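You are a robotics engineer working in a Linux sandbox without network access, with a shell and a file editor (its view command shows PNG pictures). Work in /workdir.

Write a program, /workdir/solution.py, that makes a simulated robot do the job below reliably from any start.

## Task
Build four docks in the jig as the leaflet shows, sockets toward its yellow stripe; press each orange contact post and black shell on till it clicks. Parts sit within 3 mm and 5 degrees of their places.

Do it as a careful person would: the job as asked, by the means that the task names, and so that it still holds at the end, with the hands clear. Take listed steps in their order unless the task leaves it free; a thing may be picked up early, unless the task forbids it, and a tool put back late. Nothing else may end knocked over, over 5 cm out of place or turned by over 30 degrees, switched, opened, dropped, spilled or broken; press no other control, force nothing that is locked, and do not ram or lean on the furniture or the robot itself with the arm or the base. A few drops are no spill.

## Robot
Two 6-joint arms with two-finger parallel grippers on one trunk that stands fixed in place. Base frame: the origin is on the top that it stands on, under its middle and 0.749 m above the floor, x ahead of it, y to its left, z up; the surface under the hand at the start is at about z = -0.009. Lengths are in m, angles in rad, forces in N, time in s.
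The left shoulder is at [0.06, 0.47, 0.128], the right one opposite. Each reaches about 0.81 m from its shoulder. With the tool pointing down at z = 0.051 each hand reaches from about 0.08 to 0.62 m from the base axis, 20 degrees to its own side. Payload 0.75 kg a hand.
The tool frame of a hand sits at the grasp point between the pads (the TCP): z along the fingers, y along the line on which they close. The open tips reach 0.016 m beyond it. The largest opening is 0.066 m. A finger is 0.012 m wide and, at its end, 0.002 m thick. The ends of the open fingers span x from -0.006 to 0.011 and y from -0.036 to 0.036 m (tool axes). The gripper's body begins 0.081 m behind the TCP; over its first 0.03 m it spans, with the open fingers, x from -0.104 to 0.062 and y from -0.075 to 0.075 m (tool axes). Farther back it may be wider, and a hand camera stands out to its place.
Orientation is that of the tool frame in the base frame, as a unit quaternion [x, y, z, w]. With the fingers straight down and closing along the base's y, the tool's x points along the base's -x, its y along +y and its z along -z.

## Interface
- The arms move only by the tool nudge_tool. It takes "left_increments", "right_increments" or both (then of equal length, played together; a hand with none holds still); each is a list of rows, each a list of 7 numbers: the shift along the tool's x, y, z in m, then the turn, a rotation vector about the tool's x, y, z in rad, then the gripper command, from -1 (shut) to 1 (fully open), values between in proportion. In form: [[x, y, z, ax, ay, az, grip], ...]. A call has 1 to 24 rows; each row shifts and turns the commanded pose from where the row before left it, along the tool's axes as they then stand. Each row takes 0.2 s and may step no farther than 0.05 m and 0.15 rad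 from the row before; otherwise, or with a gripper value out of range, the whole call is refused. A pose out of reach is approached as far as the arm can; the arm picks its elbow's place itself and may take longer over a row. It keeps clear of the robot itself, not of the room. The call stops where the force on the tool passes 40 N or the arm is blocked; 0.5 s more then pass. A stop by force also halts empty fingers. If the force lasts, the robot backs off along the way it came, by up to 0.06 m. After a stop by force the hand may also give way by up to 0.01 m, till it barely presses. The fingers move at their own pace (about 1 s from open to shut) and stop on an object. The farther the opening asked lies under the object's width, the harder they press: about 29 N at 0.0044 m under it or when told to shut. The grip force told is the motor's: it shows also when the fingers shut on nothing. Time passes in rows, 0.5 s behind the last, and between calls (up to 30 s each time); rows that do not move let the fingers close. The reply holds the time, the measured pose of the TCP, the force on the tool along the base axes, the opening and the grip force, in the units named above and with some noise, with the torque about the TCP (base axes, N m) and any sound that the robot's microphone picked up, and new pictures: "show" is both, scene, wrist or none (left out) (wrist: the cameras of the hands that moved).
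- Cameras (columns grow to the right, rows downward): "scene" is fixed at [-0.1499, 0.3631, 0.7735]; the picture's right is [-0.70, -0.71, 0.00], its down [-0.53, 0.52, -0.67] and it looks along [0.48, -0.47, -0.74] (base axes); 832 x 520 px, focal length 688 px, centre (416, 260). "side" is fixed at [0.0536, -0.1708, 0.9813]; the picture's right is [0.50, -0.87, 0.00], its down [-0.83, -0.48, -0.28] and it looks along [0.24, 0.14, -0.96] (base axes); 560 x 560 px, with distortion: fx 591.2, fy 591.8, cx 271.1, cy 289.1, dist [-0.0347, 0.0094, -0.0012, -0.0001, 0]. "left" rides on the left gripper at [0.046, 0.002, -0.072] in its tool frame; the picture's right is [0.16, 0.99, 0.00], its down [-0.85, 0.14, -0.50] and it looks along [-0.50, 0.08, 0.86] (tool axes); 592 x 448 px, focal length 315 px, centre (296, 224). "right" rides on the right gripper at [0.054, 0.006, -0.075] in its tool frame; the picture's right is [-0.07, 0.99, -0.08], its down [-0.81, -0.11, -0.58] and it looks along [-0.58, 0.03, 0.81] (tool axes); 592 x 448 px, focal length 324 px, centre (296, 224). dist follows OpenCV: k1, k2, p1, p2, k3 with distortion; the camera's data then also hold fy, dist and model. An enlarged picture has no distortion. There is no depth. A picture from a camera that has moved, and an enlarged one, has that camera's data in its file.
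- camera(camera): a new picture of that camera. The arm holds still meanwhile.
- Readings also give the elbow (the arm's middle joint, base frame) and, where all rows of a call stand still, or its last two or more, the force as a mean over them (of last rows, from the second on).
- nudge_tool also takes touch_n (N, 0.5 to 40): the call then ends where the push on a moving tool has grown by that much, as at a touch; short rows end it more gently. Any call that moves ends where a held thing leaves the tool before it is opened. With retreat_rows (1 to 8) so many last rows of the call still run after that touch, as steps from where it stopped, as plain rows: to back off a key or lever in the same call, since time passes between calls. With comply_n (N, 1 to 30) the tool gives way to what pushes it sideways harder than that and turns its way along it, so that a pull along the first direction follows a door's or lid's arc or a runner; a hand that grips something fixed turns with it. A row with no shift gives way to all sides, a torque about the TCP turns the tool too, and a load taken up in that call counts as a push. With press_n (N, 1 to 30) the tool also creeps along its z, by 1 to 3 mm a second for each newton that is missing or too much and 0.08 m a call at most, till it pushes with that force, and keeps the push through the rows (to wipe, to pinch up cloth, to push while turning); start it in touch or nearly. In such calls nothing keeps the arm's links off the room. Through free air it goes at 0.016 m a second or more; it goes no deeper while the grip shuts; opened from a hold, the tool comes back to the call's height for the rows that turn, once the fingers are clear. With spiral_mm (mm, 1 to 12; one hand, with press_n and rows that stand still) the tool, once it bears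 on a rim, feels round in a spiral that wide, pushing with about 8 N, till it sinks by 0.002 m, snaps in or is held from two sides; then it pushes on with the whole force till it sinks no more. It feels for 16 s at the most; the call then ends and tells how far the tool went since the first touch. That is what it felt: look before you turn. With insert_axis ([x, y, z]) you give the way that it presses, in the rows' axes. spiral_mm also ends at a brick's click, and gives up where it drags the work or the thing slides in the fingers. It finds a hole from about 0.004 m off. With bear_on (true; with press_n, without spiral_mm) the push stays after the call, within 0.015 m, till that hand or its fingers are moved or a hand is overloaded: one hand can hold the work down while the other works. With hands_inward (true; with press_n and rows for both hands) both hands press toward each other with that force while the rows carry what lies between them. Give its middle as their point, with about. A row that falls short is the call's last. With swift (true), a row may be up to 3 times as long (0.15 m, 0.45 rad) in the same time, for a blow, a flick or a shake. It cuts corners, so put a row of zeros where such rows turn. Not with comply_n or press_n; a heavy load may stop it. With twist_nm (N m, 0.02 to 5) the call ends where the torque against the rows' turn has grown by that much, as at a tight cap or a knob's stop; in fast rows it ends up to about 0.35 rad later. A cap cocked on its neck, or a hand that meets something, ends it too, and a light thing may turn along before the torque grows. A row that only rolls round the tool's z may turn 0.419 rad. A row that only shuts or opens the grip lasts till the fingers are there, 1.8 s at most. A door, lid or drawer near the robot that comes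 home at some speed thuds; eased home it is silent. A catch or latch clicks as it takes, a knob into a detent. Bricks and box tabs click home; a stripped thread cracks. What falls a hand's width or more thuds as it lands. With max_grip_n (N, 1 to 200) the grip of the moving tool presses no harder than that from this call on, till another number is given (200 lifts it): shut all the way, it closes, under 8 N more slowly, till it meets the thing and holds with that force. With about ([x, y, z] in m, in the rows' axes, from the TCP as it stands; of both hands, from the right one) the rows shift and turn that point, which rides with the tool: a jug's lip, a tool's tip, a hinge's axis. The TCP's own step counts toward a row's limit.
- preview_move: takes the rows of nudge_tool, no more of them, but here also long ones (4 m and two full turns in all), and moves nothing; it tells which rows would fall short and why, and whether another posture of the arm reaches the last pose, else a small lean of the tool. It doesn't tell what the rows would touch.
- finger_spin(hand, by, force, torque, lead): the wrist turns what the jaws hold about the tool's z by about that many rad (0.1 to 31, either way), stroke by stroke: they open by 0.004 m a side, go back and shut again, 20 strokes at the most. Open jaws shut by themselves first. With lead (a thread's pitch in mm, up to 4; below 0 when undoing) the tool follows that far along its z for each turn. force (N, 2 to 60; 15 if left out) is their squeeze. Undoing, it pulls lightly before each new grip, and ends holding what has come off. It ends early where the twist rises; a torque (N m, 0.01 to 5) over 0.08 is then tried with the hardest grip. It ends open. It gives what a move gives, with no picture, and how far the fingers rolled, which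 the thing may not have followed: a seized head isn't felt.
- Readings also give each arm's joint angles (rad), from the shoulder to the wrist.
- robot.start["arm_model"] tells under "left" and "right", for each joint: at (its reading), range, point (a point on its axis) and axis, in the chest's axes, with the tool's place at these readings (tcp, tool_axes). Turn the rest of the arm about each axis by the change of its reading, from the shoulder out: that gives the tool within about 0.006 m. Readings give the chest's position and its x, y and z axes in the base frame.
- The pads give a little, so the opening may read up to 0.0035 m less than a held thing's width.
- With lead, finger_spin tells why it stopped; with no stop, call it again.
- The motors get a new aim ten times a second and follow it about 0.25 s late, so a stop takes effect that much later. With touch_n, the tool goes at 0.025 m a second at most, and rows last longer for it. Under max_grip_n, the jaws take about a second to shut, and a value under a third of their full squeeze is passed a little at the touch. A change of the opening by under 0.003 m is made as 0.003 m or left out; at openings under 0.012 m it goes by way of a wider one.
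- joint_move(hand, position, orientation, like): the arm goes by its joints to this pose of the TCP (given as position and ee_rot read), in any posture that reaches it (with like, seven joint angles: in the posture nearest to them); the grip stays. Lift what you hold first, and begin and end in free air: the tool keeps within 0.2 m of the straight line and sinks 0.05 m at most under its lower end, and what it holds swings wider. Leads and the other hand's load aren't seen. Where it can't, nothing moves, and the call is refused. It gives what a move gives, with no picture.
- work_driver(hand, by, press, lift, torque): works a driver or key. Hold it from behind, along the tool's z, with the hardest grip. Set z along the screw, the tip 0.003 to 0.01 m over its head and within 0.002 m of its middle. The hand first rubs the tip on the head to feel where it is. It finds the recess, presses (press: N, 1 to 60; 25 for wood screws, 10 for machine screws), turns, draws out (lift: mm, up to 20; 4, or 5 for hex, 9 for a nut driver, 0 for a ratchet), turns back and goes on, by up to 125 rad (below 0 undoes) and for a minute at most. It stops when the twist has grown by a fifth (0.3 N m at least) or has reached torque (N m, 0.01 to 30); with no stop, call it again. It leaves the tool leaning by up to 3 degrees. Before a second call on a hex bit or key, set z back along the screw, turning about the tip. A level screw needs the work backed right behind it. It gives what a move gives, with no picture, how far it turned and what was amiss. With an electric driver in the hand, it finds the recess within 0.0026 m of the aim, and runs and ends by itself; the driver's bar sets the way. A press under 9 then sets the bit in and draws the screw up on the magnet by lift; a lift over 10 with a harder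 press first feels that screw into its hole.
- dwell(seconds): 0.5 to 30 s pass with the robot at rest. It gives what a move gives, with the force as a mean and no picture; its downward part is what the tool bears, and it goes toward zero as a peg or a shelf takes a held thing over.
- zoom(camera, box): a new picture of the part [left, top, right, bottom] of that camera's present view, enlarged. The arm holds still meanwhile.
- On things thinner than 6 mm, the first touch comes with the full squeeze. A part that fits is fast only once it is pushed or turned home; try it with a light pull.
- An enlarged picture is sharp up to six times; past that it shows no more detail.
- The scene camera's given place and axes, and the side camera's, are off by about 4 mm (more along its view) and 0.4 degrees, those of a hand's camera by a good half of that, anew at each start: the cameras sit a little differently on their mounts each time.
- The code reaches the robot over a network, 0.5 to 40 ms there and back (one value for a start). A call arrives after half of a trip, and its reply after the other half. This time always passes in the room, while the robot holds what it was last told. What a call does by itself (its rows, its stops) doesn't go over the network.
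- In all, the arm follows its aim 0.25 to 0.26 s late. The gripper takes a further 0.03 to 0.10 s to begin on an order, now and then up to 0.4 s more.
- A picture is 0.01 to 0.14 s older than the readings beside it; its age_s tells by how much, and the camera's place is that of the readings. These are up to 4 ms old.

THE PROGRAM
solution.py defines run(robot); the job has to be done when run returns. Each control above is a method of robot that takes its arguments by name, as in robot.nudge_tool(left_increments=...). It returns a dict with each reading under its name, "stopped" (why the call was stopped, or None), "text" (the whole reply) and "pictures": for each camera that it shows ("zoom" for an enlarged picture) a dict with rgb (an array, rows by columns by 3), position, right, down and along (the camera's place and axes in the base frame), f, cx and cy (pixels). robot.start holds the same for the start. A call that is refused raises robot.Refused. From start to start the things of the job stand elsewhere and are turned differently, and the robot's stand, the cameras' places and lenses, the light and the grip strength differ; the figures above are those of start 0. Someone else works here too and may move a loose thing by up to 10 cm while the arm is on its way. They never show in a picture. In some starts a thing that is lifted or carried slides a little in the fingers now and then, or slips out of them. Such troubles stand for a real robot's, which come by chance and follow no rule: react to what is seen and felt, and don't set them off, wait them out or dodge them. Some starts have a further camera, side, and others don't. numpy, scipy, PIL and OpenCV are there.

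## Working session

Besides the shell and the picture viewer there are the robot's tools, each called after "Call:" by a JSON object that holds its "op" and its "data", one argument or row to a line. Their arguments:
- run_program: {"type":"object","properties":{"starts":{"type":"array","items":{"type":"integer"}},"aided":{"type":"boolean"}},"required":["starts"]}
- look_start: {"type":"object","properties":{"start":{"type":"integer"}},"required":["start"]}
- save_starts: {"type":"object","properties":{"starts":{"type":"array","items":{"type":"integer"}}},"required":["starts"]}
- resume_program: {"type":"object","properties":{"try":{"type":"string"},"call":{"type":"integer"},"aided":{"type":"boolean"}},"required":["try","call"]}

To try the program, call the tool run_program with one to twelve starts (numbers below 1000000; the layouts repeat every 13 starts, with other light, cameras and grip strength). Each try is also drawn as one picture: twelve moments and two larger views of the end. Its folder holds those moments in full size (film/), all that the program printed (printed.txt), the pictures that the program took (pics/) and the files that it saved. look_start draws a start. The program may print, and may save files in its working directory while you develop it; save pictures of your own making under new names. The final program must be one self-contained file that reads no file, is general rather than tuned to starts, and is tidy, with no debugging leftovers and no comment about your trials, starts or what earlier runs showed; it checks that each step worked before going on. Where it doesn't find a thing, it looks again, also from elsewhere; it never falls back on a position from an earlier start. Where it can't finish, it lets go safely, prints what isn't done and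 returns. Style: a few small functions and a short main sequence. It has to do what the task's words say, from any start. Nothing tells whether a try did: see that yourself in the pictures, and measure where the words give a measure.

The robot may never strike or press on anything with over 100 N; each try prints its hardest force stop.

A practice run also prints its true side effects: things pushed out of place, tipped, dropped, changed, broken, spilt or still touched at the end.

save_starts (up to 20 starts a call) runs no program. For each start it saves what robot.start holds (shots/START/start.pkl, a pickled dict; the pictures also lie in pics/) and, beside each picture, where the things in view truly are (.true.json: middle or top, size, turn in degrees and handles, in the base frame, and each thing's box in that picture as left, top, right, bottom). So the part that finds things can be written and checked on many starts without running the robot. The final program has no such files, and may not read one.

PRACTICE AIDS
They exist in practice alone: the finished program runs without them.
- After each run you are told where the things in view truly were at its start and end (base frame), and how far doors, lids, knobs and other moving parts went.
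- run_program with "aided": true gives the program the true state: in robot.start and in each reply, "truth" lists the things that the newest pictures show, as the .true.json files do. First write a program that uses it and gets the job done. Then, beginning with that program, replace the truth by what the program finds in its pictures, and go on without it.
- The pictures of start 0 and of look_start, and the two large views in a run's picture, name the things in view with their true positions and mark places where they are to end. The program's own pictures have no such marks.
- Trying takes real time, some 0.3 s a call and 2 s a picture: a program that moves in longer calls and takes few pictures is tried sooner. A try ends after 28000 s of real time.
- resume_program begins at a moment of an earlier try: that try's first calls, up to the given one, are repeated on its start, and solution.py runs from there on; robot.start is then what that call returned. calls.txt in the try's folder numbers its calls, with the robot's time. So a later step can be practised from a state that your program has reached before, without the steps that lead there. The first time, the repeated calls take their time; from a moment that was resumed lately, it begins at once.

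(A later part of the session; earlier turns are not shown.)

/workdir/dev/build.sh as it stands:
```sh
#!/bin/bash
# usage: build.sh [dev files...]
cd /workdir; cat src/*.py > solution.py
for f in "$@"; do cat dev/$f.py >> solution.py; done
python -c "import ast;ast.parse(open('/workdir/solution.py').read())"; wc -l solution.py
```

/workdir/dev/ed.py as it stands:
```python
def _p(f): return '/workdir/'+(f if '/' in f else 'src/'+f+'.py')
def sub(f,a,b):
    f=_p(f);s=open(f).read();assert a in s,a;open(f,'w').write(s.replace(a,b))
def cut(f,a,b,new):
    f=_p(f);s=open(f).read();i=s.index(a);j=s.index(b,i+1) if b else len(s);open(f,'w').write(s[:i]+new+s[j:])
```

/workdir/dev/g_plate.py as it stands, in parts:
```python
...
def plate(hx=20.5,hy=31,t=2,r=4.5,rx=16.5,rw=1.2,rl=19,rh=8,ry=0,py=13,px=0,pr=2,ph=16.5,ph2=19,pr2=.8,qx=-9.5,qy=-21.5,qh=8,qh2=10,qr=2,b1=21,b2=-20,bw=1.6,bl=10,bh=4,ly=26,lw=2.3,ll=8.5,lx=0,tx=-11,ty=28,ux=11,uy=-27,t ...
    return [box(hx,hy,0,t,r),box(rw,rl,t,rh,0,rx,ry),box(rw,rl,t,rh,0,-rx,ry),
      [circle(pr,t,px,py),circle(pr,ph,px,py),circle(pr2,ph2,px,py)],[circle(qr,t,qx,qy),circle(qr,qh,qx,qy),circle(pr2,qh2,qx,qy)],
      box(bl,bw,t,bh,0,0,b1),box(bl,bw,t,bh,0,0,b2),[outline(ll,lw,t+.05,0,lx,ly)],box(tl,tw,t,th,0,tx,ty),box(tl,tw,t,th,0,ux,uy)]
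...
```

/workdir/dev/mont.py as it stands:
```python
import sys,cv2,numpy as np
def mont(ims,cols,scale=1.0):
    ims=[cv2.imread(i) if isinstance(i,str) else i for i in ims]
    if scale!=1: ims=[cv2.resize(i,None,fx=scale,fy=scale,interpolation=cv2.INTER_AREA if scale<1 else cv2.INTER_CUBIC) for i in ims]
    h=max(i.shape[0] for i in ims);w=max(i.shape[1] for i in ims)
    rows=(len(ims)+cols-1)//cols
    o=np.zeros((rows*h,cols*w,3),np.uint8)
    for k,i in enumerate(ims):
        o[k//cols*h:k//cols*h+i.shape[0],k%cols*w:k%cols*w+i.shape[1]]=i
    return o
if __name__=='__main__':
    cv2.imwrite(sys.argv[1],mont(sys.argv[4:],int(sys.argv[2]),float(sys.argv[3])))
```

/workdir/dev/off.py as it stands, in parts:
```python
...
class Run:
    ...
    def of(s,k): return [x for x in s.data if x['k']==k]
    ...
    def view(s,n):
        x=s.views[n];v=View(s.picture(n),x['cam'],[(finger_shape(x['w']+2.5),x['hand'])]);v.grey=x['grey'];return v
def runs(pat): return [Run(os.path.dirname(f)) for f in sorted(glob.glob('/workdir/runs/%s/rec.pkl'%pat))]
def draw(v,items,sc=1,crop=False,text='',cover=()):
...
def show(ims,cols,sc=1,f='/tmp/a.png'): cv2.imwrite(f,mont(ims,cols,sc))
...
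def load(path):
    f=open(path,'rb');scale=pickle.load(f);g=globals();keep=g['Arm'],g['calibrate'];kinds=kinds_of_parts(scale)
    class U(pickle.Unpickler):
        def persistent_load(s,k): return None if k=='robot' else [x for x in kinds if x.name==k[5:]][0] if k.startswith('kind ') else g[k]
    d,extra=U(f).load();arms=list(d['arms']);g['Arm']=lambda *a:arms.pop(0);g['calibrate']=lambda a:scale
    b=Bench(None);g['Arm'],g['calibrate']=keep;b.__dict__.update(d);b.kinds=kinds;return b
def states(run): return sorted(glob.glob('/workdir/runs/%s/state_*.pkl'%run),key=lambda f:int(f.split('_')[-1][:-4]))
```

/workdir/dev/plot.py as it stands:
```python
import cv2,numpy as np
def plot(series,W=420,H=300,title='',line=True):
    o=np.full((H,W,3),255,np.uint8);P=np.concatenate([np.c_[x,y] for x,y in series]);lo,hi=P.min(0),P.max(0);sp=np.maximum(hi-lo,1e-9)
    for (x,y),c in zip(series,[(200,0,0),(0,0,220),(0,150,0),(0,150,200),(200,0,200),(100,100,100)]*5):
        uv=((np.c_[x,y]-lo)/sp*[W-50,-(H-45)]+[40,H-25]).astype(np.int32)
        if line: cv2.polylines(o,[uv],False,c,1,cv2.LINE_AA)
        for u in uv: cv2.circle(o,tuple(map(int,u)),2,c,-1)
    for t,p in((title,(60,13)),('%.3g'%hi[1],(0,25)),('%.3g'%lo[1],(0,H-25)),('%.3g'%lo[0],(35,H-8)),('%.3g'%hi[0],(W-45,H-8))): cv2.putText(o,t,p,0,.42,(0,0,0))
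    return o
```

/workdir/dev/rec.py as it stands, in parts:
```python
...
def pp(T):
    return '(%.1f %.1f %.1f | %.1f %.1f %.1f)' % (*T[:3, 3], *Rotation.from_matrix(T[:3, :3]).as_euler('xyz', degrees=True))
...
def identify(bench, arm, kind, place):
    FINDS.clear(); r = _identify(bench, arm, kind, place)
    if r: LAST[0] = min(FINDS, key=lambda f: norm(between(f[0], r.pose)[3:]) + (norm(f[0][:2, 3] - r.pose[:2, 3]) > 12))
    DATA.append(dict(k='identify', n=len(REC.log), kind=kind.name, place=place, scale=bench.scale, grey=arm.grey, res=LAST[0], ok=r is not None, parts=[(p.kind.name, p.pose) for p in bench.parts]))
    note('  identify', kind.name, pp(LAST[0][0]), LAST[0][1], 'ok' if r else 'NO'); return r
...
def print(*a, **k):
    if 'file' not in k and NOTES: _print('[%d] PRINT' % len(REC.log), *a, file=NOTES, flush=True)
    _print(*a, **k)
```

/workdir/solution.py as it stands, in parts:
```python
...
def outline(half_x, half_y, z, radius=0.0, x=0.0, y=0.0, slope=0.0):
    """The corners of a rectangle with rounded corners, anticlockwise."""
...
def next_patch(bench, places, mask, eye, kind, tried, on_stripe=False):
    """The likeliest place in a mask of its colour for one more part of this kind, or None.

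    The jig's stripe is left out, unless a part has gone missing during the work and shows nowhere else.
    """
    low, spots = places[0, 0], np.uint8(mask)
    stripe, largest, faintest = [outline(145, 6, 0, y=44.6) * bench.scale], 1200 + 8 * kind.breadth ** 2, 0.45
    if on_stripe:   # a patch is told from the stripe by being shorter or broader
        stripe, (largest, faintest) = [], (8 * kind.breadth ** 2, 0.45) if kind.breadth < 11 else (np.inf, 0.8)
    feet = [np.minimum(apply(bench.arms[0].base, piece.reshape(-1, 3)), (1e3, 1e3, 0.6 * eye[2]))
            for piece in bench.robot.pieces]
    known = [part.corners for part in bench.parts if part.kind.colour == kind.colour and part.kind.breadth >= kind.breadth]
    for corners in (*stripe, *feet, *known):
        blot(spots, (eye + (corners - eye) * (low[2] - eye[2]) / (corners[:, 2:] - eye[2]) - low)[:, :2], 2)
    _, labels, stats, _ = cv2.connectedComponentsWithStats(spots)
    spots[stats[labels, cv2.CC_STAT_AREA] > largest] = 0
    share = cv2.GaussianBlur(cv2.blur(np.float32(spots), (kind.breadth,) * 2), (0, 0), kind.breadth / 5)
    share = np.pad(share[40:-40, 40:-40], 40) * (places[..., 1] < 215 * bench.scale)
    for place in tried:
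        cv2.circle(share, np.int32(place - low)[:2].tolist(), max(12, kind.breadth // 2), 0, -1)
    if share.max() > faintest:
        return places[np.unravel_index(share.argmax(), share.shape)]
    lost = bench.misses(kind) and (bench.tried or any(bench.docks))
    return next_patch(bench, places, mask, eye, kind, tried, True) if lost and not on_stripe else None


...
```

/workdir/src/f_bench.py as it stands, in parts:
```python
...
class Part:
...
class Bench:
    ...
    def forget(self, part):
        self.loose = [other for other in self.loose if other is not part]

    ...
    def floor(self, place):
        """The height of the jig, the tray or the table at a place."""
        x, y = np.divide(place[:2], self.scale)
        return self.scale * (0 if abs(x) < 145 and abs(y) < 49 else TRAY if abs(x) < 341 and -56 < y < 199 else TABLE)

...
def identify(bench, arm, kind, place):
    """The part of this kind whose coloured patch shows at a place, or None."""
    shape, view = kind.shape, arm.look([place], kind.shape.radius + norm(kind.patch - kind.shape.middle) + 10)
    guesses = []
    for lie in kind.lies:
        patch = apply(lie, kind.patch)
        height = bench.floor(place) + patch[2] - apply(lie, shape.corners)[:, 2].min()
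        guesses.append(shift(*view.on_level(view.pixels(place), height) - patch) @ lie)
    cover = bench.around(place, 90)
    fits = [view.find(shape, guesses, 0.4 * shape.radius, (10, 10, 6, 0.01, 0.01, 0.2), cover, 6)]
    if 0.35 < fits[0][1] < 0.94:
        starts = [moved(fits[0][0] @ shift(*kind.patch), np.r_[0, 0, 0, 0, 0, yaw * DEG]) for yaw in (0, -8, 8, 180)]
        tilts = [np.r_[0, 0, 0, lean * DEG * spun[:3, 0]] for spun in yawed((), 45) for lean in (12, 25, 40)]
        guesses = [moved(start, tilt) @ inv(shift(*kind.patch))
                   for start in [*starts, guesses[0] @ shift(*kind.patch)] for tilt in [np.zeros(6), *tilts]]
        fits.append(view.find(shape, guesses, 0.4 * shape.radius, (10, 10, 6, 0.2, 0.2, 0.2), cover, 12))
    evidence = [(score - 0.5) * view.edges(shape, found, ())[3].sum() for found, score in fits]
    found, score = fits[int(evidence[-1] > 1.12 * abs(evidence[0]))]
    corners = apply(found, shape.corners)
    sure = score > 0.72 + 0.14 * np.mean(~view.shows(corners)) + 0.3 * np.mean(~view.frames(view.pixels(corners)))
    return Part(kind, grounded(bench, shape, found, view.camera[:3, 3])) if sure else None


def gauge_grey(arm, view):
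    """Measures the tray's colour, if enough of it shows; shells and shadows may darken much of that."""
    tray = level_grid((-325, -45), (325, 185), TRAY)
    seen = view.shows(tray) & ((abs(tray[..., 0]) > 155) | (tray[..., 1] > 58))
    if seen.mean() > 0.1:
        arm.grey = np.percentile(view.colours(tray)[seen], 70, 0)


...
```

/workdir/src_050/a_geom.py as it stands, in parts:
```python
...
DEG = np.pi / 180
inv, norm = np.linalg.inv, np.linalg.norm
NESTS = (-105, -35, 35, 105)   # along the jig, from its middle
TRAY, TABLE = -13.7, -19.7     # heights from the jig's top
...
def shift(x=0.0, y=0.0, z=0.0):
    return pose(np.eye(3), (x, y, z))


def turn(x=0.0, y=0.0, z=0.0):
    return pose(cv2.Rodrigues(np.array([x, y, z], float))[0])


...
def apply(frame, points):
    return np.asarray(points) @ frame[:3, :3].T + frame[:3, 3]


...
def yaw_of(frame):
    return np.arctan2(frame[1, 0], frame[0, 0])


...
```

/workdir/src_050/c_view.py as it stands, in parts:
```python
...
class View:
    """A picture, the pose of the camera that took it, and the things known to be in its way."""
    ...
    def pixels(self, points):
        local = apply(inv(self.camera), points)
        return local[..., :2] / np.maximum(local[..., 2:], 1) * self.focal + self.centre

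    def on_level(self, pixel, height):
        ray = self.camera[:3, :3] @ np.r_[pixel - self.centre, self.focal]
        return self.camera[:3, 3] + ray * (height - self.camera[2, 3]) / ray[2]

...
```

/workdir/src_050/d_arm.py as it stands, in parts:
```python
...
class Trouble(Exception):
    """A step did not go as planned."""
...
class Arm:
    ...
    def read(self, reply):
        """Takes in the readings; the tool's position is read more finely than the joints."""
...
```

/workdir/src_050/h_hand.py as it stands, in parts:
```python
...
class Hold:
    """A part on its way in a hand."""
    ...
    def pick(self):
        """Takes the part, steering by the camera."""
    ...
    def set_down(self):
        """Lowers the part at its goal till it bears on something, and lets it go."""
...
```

```bash
cd /workdir/dev; cat > e.py <<'E'
from ed import *
sub('f_bench','''        height = bench.floor(place) + patch[2] - apply(lie, shape.corners)[:, 2].min()
''','''        height = bench.floor(place - patch + apply(lie, shape.middle)) + patch[2] - apply(lie, shape.corners)[:, 2].min()
''')
E
python e.py; grep -n "identify" -A12 rec.py | head -40; cat > z14.py <<'E'
exec(open('off.py').read())
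r=runs('052_start509')[0];b=load(states('052_start509')[1])
print(r.of('identify')[:1] or set(x['k'] for x in r.data))
class A: pass
for n in (23,24,43,55,66,72,75,87,98,104,107,119):
    v=r.view(n);a=A();a.look=lambda *x:v;k=b.kinds[0]
    place=v.on_level(v.pixels(apply(shift(-33.8,21.2,1)@turn(z=-12*DEG),k.patch)),TRAY+2.5)
    p=identify(b,a,k,place);print(n,place,p and pp(p.pose))
E
python z14.py
```

```text
46:_identify = identify
47:def identify(bench, arm, kind, place):
48:    FINDS.clear(); r = _identify(bench, arm, kind, place)
49-    if r: LAST[0] = min(FINDS, key=lambda f: norm(between(f[0], r.pose)[3:]) + (norm(f[0][:2, 3] - r.pose[:2, 3]) > 12))
50:    DATA.append(dict(k='identify', n=len(REC.log), kind=kind.name, place=place, scale=bench.scale, grey=arm.grey, res=LAST[0], ok=r is not None, parts=[(p.kind.name, p.pose) for p in bench.parts]))
51:    note('  identify', kind.name, pp(LAST[0][0]), LAST[0][1], 'ok' if r else 'NO'); return r
52-LAST = [None]; _find = View.find
53-def find(s, *a, **k):
54-    LAST[0] = _find(s, *a, **k); FINDS[:] = FINDS[-1:] + LAST; return LAST[0]
55-FINDS = []
56-View.find = find
57-import os, resource
58-class _P(pickle.Pickler):
59-    def persistent_id(s, o):
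60-        if o is REC: return 'robot'
61-        if isinstance(o, Kind): return 'kind ' + o.name
62-        if isinstance(o, type) and o.__name__ in ('Arm', 'Chain', 'Part', 'Shape', 'Bench'): return o.__name__
63-def checkpoint(bench, tag='', **extra):
[{'k': 'identify', 'n': 5, 'kind': 'post', 'place': array([13.55, 68.24,  2.3 ]), 'scale': np.float64(0.9931126592937257), 'grey': array([98., 92., 86.], dtype=float32), 'res': (array([[-0.01, -0.  , -1.  , 32.16],
       [-1.  ,  0.02,  0.01, 68.13],
       [ 0.02,  1.  , -0.  , -8.94],
       [ 0.  ,  0.  ,  0.  ,  1.  ]]), np.float64(0.9924223141731167)), 'ok': True, 'parts': [('plate', array([[   1.  ,    0.  ,    0.  , -104.28],
       [   0.  ,    1.  ,    0.  ,    0.  ],
       [   0.  ,    0.  ,    1.  ,    0.  ],
       [   0.  ,    0.  ,    0.  ,    1.  ]])), ('board', array([[   1.  ,    0.  ,    0.  , -104.28],
       [   0.  ,    1.  ,    0.  ,    0.  ],
       [   0.  ,    0.  ,    1.  ,    5.26],
       [   0.  ,    0.  ,    0.  ,    1.  ]])), ('ring', array([[   1.  ,    0.  ,    0.  , -104.28],
       [   0.  ,    1.  ,    0.  ,   10.48],
       [   0.  ,    0.  ,    1.  ,    6.65],
       [   0.  ,    0.  ,    0.  ,    1.  ]])), ('post', array([[   1.  ,    0.  ,    0.  , -104.28],
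       [   0.  ,    1.  ,    0.  ,   -8.35],
       [   0.  ,    0.  ,    1.  ,    7.85],
       [   0.  ,    0.  ,    0.  ,    1.  ]])), ('shell', array([[   1.  ,    0.  ,    0.  , -104.28],
       [   0.  ,    1.  ,    0.  ,    0.  ],
       [   0.  ,    0.  ,    1.  ,    2.48],
       [   0.  ,    0.  ,    0.  ,    1.  ]])), ('plate', array([[ 1.  ,  0.  ,  0.  , 34.76],
       [ 0.  ,  1.  ,  0.  ,  0.  ],
       [ 0.  ,  0.  ,  1.  ,  0.  ],
       [ 0.  ,  0.  ,  0.  ,  1.  ]])), ('board', array([[ 1.  ,  0.  ,  0.  , 34.76],
       [ 0.  ,  1.  ,  0.  ,  0.  ],
       [ 0.  ,  0.  ,  1.  ,  5.26],
       [ 0.  ,  0.  ,  0.  ,  1.  ]])), ('ring', array([[ 1.  ,  0.  ,  0.  , 34.76],
       [ 0.  ,  1.  ,  0.  , 10.48],
       [ 0.  ,  0.  ,  1.  ,  6.65],
       [ 0.  ,  0.  ,  0.  ,  1.  ]])), ('post', array([[ 1.  ,  0.  ,  0.  , 34.76],
       [ 0.  ,  1.  ,  0.  , -8.35],
       [ 0.  ,  0.  ,  1.  ,  7.85],
       [ 0.  ,  0.  ,  0.  ,  1.  ]])), ('shell', array([[ 1.  ,  0.  ,  0.  , 34.76],
       [ 0.  ,  1.  ,  0.  ,  0.  ],
       [ 0.  ,  0.  ,  1.  ,  2.48],
       [ 0.  ,  0.  ,  0.  ,  1.  ]])), ('plate', array([[  1.  ,   0.  ,   0.  , 104.28],
       [  0.  ,   1.  ,   0.  ,   0.  ],
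       [  0.  ,   0.  ,   1.  ,   0.  ],
       [  0.  ,   0.  ,   0.  ,   1.  ]])), ('board', array([[  1.  ,   0.  ,   0.  , 104.28],
       [  0.  ,   1.  ,   0.  ,   0.  ],
       [  0.  ,   0.  ,   1.  ,   5.26],
       [  0.  ,   0.  ,   0.  ,   1.  ]])), ('ring', array([[  1.  ,   0.  ,   0.  , 104.28],
       [  0.  ,   1.  ,   0.  ,  10.48],
       [  0.  ,   0.  ,   1.  ,   6.65],
       [  0.  ,   0.  ,   0.  ,   1.  ]])), ('post', array([[  1.  ,   0.  ,   0.  , 104.28],
       [  0.  ,   1.  ,   0.  ,  -8.35],
       [  0.  ,   0.  ,   1.  ,   7.85],
       [  0.  ,   0.  ,   0.  ,   1.  ]])), ('shell', array([[  1.  ,   0.  ,   0.  , 104.28],
       [  0.  ,   1.  ,   0.  ,   0.  ],
       [  0.  ,   0.  ,   1.  ,   2.48],
       [  0.  ,   0.  ,   0.  ,   1.  ]]))]}]
23 [-31.72  46.74 -11.2 ] None
24 [-31.72  46.74 -11.2 ] None
43 [-22.65  49.78 -11.2 ] (-33.7 20.9 0.6 | 0.0 0.0 -12.0)
55 [-25.05  52.55 -11.2 ] (-33.6 21.4 1.5 | 3.1 0.5 -11.8)
66 [-23.87  49.71 -11.2 ] (-33.8 20.6 0.6 | 0.0 0.0 -11.9)
72 [-24.68  51.45 -11.2 ] (-34.3 20.8 1.1 | 0.0 0.0 -11.9)
75 [-23.66  49.3  -11.2 ] (-33.6 20.7 1.1 | 0.0 0.0 -12.0)
87 [-25.21  52.5  -11.2 ] (-33.7 21.6 1.3 | 3.2 0.6 -11.6)
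98 [-23.78  49.74 -11.2 ] (-34.1 20.7 0.5 | 0.0 0.0 -11.9)
104 [-24.63  51.28 -11.2 ] (-34.1 20.8 1.5 | 0.0 0.0 -11.8)
107 [-23.52  49.35 -11.2 ] (-33.9 20.8 0.8 | 0.0 0.0 -12.0)
119 [-25.14  52.55 -11.2 ] (-33.9 21.5 1.5 | 3.2 0.5 -11.7)
```

```bash
cd /workdir/dev; cat > mr9.py <<'E'
_carry_out = Hold.carry_out
ONCE = []
def _co(s, nest):
    if s.part.kind.name == 'post': raise SystemExit
    if s.part.kind.name == 'ring' and not ONCE:
        ONCE.append(1); s.arm.clicked = False; s.pick()
        s.goal = shift(-30, 44.0, 0) @ turn(z=yaw_of(s.goal)); s.set_down(); s.bench.forget(s.part)
        raise Trouble('test: ring set down on the stripe')
    return _carry_out(s, nest)
Hold.carry_out = _co
_bd = build_dock
def build_dock(b, n):
    try: _bd(b, n)
    except SystemExit: globals()['build_dock'] = lambda *a: None
E
./build.sh rec mr6 mr9; cat > z15.py <<'E'
exec(open('off.py').read())
class A: pass
N=0
for r in runs('037_*')+runs('040_*'):
    b=load(states(r.dir.split('/')[-1])[0])
    for x in r.of('identify'):
        if x['kind']!='plate': continue
        v=r.view(x['n']);a=A();a.look=lambda *y:v;K={k.name:k for k in b.kinds};b.docks=[[] for _ in NESTS];b.loose=[Part(K[n],p) for n,p in x['parts'] if n in K]
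        p=identify(b,a,b.kinds[0],x['place']);N+=1
        if (p is not None)!=x['ok'] or (p and norm((p.pose-x['res'][0])[:2,3])>4): print(r.name,x['n'],pp(x['res'][0]),round(x['res'][1],2),x['ok'],p and pp(p.pose))
print(N)
E
timeout 500 python z15.py
```

```text
1848 solution.py
037/101 77 (-195.1 6.2 -13.7 | -0.1 0.1 52.8) 0.97 True None
037/26 82 (-223.5 6.7 -14.3 | -0.0 -0.4 -25.1) 0.89 True None
125
```

Call:
{"op": "resume_program", "data": {
  "try": "050_start509",
  "call": 918
}}

```text
start 509: the program ran to its end; ended at 2540 s after 256 calls; force stops 0; side effects: none; picture: runs/053_start509/film.png
truly, at the start (base frame, m): base plate middle [0.288, 0.128, 0.012], turned -174.0 degrees; circuit board middle [0.423, 0.042, 0.014], turned -84.0 degrees; ring weight middle [0.342, 0.093, 0.009], turned 4.0 degrees; base plate middle [0.266, 0.221, 0.012], turned 64.0 degrees; circuit board middle [0.43, -0.025, 0.014], turned -84.0 degrees; ring weight middle [0.351, 0.058, 0.006], turned 129.0 degrees; base plate middle [0.369, 0.146, 0.012], turned -59.0 degrees; circuit board middle [0.438, -0.092, 0.014], turned -84.0 degrees; ring weight middle [0.361, -0.002, 0.01], turned -84.0 degrees; base plate middle [0.395, 0.221, 0.012], turned -16.0 degrees; circuit board middle [0.445, -0.159, 0.014], turned -84.0 degrees; ring weight middle [0.366, -0.045, 0.01], turned -84.0 degrees; contact post middle [0.353, -0.083, 0.007], turned -174.0 degrees; dock shell middle [0.334, -0.285, 0.023], turned -101.0 degrees; contact post middle [0.364, -0.137, 0.018], turned 91.0 degrees; dock shell middle [0.3, -0.358, 0.023], turned -57.0 degrees
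truly, at the end (base frame, m): base plate middle [0.295, -0.178, 0.025], turned -84.0 degrees; ring weight middle [0.29, -0.04, 0.026], turned 75.0 degrees; base plate middle [0.279, -0.041, 0.025], turned -84.0 degrees; circuit board middle [0.28, -0.042, 0.026], turned -84.0 degrees; base plate middle [0.271, 0.028, 0.025], turned -84.0 degrees; base plate middle [0.287, -0.11, 0.025], turned -83.0 degrees; contact post middle [0.353, -0.083, 0.007], turned -174.0 degrees; dock shell middle [0.295, -0.178, 0.039], turned -84.0 degrees; contact post middle [0.262, 0.027, 0.04], turned 97.0 degrees; dock shell middle [0.3, -0.358, 0.023], turned -57.0 degrees; contact post middle [0.286, -0.179, 0.04], turned 96.0 degrees; dock shell middle [0.287, -0.11, 0.039], turned -83.0 degrees; contact post middle [0.28, -0.111, 0.04], turned 97.0 degrees; dock shell middle [0.271, 0.028, 0.039], turned -84.0 degrees; grey t-shirt middle [0.43, 0.431, 0.041], its own corners (two of the hem, then the upper outer ends) [[0.448, 0.339, 0.0], [0.411, 0.439, -0.002], [0.563, 0.365, 0.009], [0.378, 0.357, -0.002]], the middle of its top edge [0.449, 0.543, 0.001], 12% lying open; polishing cloth middle [0.556, -0.555, 0.019], its own corners [[0.552, -0.532, 0.0], [0.462, -0.574, -0.002], [0.574, -0.52, 0.047], [0.672, -0.555, -0.003]], 19% lying open
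Setback: test: ring set down on the stripe.
Dock 1 is done.
Dock 2 lacks its post, lacks its shell.
Dock 3 is done.
Dock 4 is done.
calls 256 real 605 in robot 481 cpu 124 MB [219, 188]
```

```bash
cd /workdir/dev; grep -n "identify\|PLAN\|PRINT" ../runs/053_start509/notes.txt | cut -c1-150 | head -40; cat > z15.py <<'E'
exec(open('off.py').read())
new=identify;s=open('/workdir/src_050/f_bench.py').read();exec(s[s.index('def identify'):s.index('def gauge_grey')]);old=identify
class A: pass
_f=View.find
def f(s,*a,**k):
    r=_f(s,*a,**k);print('    ',pp(r[0]),r[1]);return r
View.find=f;ims=[]
for rn,n in (('037_start101',77),('037_start26',82)):
    r=runs(rn)[0];b=load(states(rn)[0])
    for x in r.of('identify'):
        if x['n']!=n: continue
        v=r.view(x['n']);a=A();a.look=lambda *y:v;K={k.name:k for k in b.kinds};b.docks=[[] for _ in NESTS];b.loose=[Part(K[n],p) for n,p in x['parts'] if n in K]
        for fn in (old,new):
            p=fn(b,a,b.kinds[0],x['place']);print(rn,x['place'],p and pp(p.pose))
        ims.append(draw(v,[(b.kinds[0].shape,x['res'][0])]))
show(ims,2)
E
python z15.py
```

```text
4:[5]   identify post (32.6 68.4 -8.5 | 90.2 -1.0 -90.3) 0.99 ok
5:[6]   identify ring (-159.0 77.9 -10.8 | 7.7 -13.3 -2.7) 0.99 ok
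6:[7]   identify board (-32.4 151.5 -7.3 | 0.4 -0.3 0.0) 0.98 ok
7:[11]   identify ring (-157.0 78.0 -11.4 | -0.7 -17.6 -0.5) 1.00 ok
8:[22]   identify post (30.9 68.8 -8.1 | 89.8 -0.5 -90.0) 0.98 ok
9:[23]   identify plate (-32.7 21.2 6.4 | 5.1 -1.9 -12.1) 0.95 NO
10:[29]   identify shell (283.7 -11.3 -14.4 | 0.3 -0.2 26.5) 0.94 ok
11:[41]   identify ring (-159.9 78.2 -11.3 | 8.5 -12.7 -6.3) 0.99 ok
12:[42]   identify plate (-33.7 21.7 0.5 | 3.0 0.7 -12.0) 0.95 ok
13:[42] PLAN plate 1 3.32 right (-33.7 21.2 0.5 | 0.0 0.0 -12.0) grip (0.0 0.0 5.9 | 0.0 0.0 90.0) to (-34.8 0.0 0.0 | 0.0 0.0 0.0) spare 9 cpu 0.4 la
14:[52]   identify post (31.7 68.4 -9.1 | 89.9 0.8 -90.2) 0.95 ok
15:[53]   identify plate (33.2 75.1 -22.0 | -0.5 11.3 83.7) 0.48 NO
16:[54]   identify plate (-33.6 21.6 1.2 | 3.2 0.6 -11.7) 0.95 ok
17:[54] PLAN plate 1 3.44 right (-33.6 21.6 1.2 | 3.2 0.6 -11.7) grip (0.0 0.0 5.9 | 0.0 0.0 90.0) to (-34.8 0.0 0.0 | 0.0 0.0 0.0) spare 9 cpu 0.4 la
38:[88] PLAN board 1 3.97 right (-32.4 151.4 -7.3 | 0.0 -0.0 0.0) grip (0.0 -8.4 4.5 | 0.0 -8.0 90.0) to (-34.8 0.0 5.3 | 0.0 0.0 0.0) spare 14 cpu 0.
39:[93]   identify board (-35.4 150.9 -6.0 | 0.1 0.0 0.1) 0.98 ok
40:[93] PLAN board 1 3.82 right (-35.4 150.9 -6.0 | 0.0 0.0 0.1) grip (0.0 -8.4 4.5 | 0.0 -8.0 90.0) to (-34.8 0.0 5.3 | 0.0 0.0 0.0) spare 14 cpu 0.2
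59:[128] PLAN ring 1 6.26 left (-159.9 78.1 -11.2 | 8.5 -12.7 -6.3) grip (0.0 0.0 3.0 | 0.0 0.0 60.0) to (-34.8 10.5 6.7 | 0.0 0.0 30.0) spare 14 cpu 
60:[139]   identify ring (-160.6 78.6 -15.4 | 1.3 -0.3 0.2) 0.96 ok
61:[139] PLAN ring 1 5.93 left (-160.7 78.2 -13.6 | 0.0 -0.0 0.2) grip (0.0 0.0 3.0 | 0.0 0.0 30.0) to (-34.8 10.5 6.7 | 0.0 0.0 60.0) spare 14 cpu 2.
73:[165] PRINT Setback: test: ring set down on the stripe.
75:[171]   identify ring (-29.0 45.6 -0.2 | 0.4 -0.0 0.8) 0.99 ok
80:[175]   identify ring (-29.2 45.8 -0.5 | 0.4 -0.1 -0.4) 1.00 ok
81:[178]   identify post (31.6 68.0 -8.6 | 90.0 0.2 -90.5) 0.96 ok
82:[179]   identify ring (-28.8 45.6 -0.2 | 0.3 -0.1 -0.7) 0.99 ok
84:[179] PLAN ring 1 5.21 right (-28.8 45.6 -0.2 | 0.0 -0.0 -0.7) grip (0.0 0.0 3.0 | 0.0 0.0 90.0) to (-34.8 10.5 6.7 | 0.0 0.0 0.0) spare 14 cpu 5.1
85:[189]   identify ring (-29.0 45.8 -0.3 | 0.3 0.0 0.6) 0.99 ok
86:[190]   identify plate (13.8 71.9 -13.2 | -1.0 11.3 89.4) 0.41 NO
87:[190] PLAN ring 1 5.32 right (-29.0 45.8 -0.3 | 0.0 0.0 0.6) grip (0.0 0.0 3.0 | 0.0 0.0 90.0) to (-34.8 10.5 6.7 | 0.0 0.0 0.0) spare 14 cpu 4.9 l
106:[220] PLAN post 1 21.33 right (31.6 68.0 -8.6 | 90.0 0.0 -90.5) grip (-0.0 -1.0 15.9 | 90.0 0.0 180.0) to (48.8 112.3 -9.4 | 90.0 -0.0 89.5) spare
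107:[224]   identify post (31.1 68.4 -7.3 | 90.4 0.4 -90.5) 0.95 ok
108:[224] PLAN post 1 21.33 right (31.1 68.4 -7.5 | 90.0 0.0 -90.5) grip (-0.0 -1.0 15.9 | 90.0 0.0 180.0) to (48.8 112.4 -9.4 | 90.0 0.0 89.5) spare 
111:[233]   identify post (31.9 68.4 -9.1 | 90.0 0.3 -90.3) 0.94 ok
112:[234]   identify plate (26.8 75.4 -12.9 | 0.0 0.3 82.2) 0.34 NO
118:[238]   identify post (31.8 68.3 -9.1 | 90.0 0.2 -90.3) 0.94 ok
119:[239]   identify plate (14.1 55.6 -6.8 | -16.4 45.1 70.7) 0.50 NO
120:[242]   identify post (31.6 69.2 -8.7 | 90.2 1.0 -90.5) 0.97 ok
121:[243]   identify plate (20.0 74.1 -21.5 | 40.4 -1.7 -179.9) 0.57 NO
124:[247]   identify post (31.5 68.9 -8.6 | 90.2 0.9 -90.5) 0.97 ok
125:[248]   identify plate (1.6 12.1 5.4 | 21.6 14.6 8.2) 0.48 NO
     (-195.1 6.2 -13.7 | -0.1 0.1 52.8) 0.968099345955439
037_start101 [-210.02   28.65  -11.2 ] None
     (-195.1 6.2 -13.7 | -0.1 0.1 52.8) 0.968099345955439
037_start101 [-210.02   28.65  -11.2 ] None
     (-223.5 6.7 -14.3 | -0.0 -0.4 -25.1) 0.8871480091422572
     (-226.4 6.3 -18.5 | -3.4 1.0 -25.2) 0.9448704208371155
037_start26 [-211.41   29.56  -11.2 ] None
     (-223.5 6.7 -14.3 | -0.0 -0.4 -25.1) 0.8871480091422572
     (-226.4 6.3 -18.5 | -3.4 1.0 -25.2) 0.9448704208371155
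037_start26 [-211.41   29.56  -11.2 ] None
```

View /tmp/a.png

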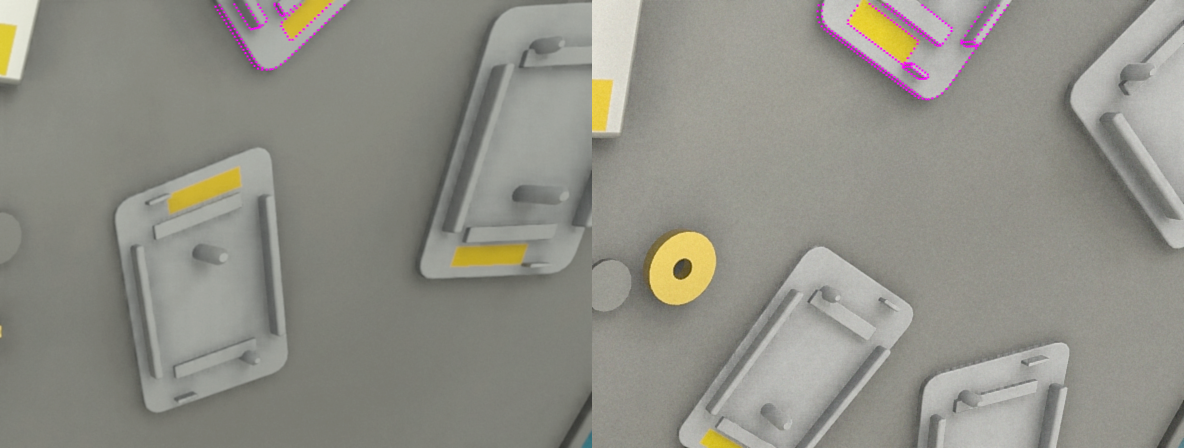

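```bash
cd /workdir/dev; cat > e.py <<'E'
from ed import *
sub('f_bench','''    stripe, largest, faintest = [outline(145, 6, 0, y=44.6) * bench.scale], 1200 + 8 * kind.breadth ** 2, 0.45
    if on_stripe:   # a patch is told from the stripe by being shorter or broader
        stripe, (largest, faintest) = [], (8 * kind.breadth ** 2, 0.45) if kind.breadth < 11 else (np.inf, 0.8)
''','''    largest, faintest = 1200 + 8 * kind.breadth ** 2, 0.45
    if on_stripe:   # a patch is told from the stripe by being shorter or broader
        largest, faintest = (8 * kind.breadth ** 2, faintest) if kind.breadth < 11 else (np.inf, 0.8)
    stripe = [] if on_stripe else [outline(145, 6, 0, y=44.6) * bench.scale]
''')
E
python e.py; python z12.py | grep -c "plate.*|"; ./build.sh; cd ..; diff solution_050.py solution.py; cp solution.py solution_054.py; cp -r src src_054; md5sum solution.py; df -h /workdir | tail -1; head -40 solution.py
```

```text
7
1671 solution.py
880a881,884
>     def misses(self, kind):
>         """Whether fewer parts of a kind are known than the docks need."""
>         return sum(part.kind is kind for part in self.parts) < len(NESTS)
> 
973,975c977,986
< def next_patch(bench, places, mask, eye, kind, tried):
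<     """The likeliest place in a mask of its colour for one more part of this kind, or None."""
<     low, mask = places[0, 0], np.uint8(mask)
---
> def next_patch(bench, places, mask, eye, kind, tried, on_stripe=False):
>     """The likeliest place in a mask of its colour for one more part of this kind, or None.
> 
>     The jig's stripe is left out, unless a part has gone missing during the work and shows nowhere else.
>     """
>     low, spots = places[0, 0], np.uint8(mask)
>     largest, faintest = 1200 + 8 * kind.breadth ** 2, 0.45
>     if on_stripe:   # a patch is told from the stripe by being shorter or broader
>         largest, faintest = (8 * kind.breadth ** 2, faintest) if kind.breadth < 11 else (np.inf, 0.8)
>     stripe = [] if on_stripe else [outline(145, 6, 0, y=44.6) * bench.scale]
979,983c990,994
<     for corners in (outline(145, 6, 0, y=44.6) * bench.scale, *feet, *known):
<         blot(mask, (eye + (corners - eye) * (low[2] - eye[2]) / (corners[:, 2:] - eye[2]) - low)[:, :2], 2)
<     _, labels, stats, _ = cv2.connectedComponentsWithStats(mask)
<     mask[stats[labels, cv2.CC_STAT_AREA] > 1200 + 8 * kind.breadth ** 2] = 0
<     share = cv2.GaussianBlur(cv2.blur(np.float32(mask), (kind.breadth,) * 2), (0, 0), kind.breadth / 5)
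---
>     for corners in (*stripe, *feet, *known):
>         blot(spots, (eye + (corners - eye) * (low[2] - eye[2]) / (corners[:, 2:] - eye[2]) - low)[:, :2], 2)
>     _, labels, stats, _ = cv2.connectedComponentsWithStats(spots)
>     spots[stats[labels, cv2.CC_STAT_AREA] > largest] = 0
>     share = cv2.GaussianBlur(cv2.blur(np.float32(spots), (kind.breadth,) * 2), (0, 0), kind.breadth / 5)
987c998,1001
<     return places[np.unravel_index(share.argmax(), share.shape)] if share.max() > 0.45 else None
---
>     if share.max() > faintest:
>         return places[np.unravel_index(share.argmax(), share.shape)]
>     lost = bench.misses(kind) and (bench.tried or any(bench.docks))
>     return next_patch(bench, places, mask, eye, kind, tried, True) if lost and not on_stripe else None
1006c1020
<         height = bench.floor(place) + patch[2] - apply(lie, shape.corners)[:, 2].min()
---
>         height = bench.floor(place - patch + apply(lie, shape.middle)) + patch[2] - apply(lie, shape.corners)[:, 2].min()
1055c1069
<             if all(sum(part.kind is kind for part in bench.parts) >= len(NESTS) for kind in kinds):
---
>             if not any(map(bench.misses, kinds)):
591245dc8dc4c8f71e8aafdd11b5fdde  solution.py
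/dev/vda        252G   19G   63G  24% /
"""Builds four docks in the jig: plate, board, ring, post and shell, as on the leaflet.

Wire models of the parts are fitted to the edges in the hand cameras' pictures, and the
hands are steered by what they see. Lengths are in mm and angles in rad.
"""
import contextlib
import functools
import itertools
from dataclasses import dataclass, replace

import cv2
import numpy as np
from scipy.optimize import least_squares
from scipy.spatial import ConvexHull
from scipy.spatial.transform import Rotation

DEG = np.pi / 180
inv, norm = np.linalg.inv, np.linalg.norm

NESTS = (-105, -35, 35, 105)   # along the jig, from its middle
TRAY, TABLE = -13.7, -19.7     # heights from the jig's top
WALL = 578                     # how far along the jig an elbow may go, for the wall at the table's end


# ---------------------------------------------------------------- poses

def pose(rot, place=(0, 0, 0)):
    out = np.eye(4)
    out[:3, :3], out[:3, 3] = rot, place
    return out


def shift(x=0.0, y=0.0, z=0.0):
    return pose(np.eye(3), (x, y, z))


def turn(x=0.0, y=0.0, z=0.0):
    return pose(cv2.Rodrigues(np.array([x, y, z], float))[0])
```

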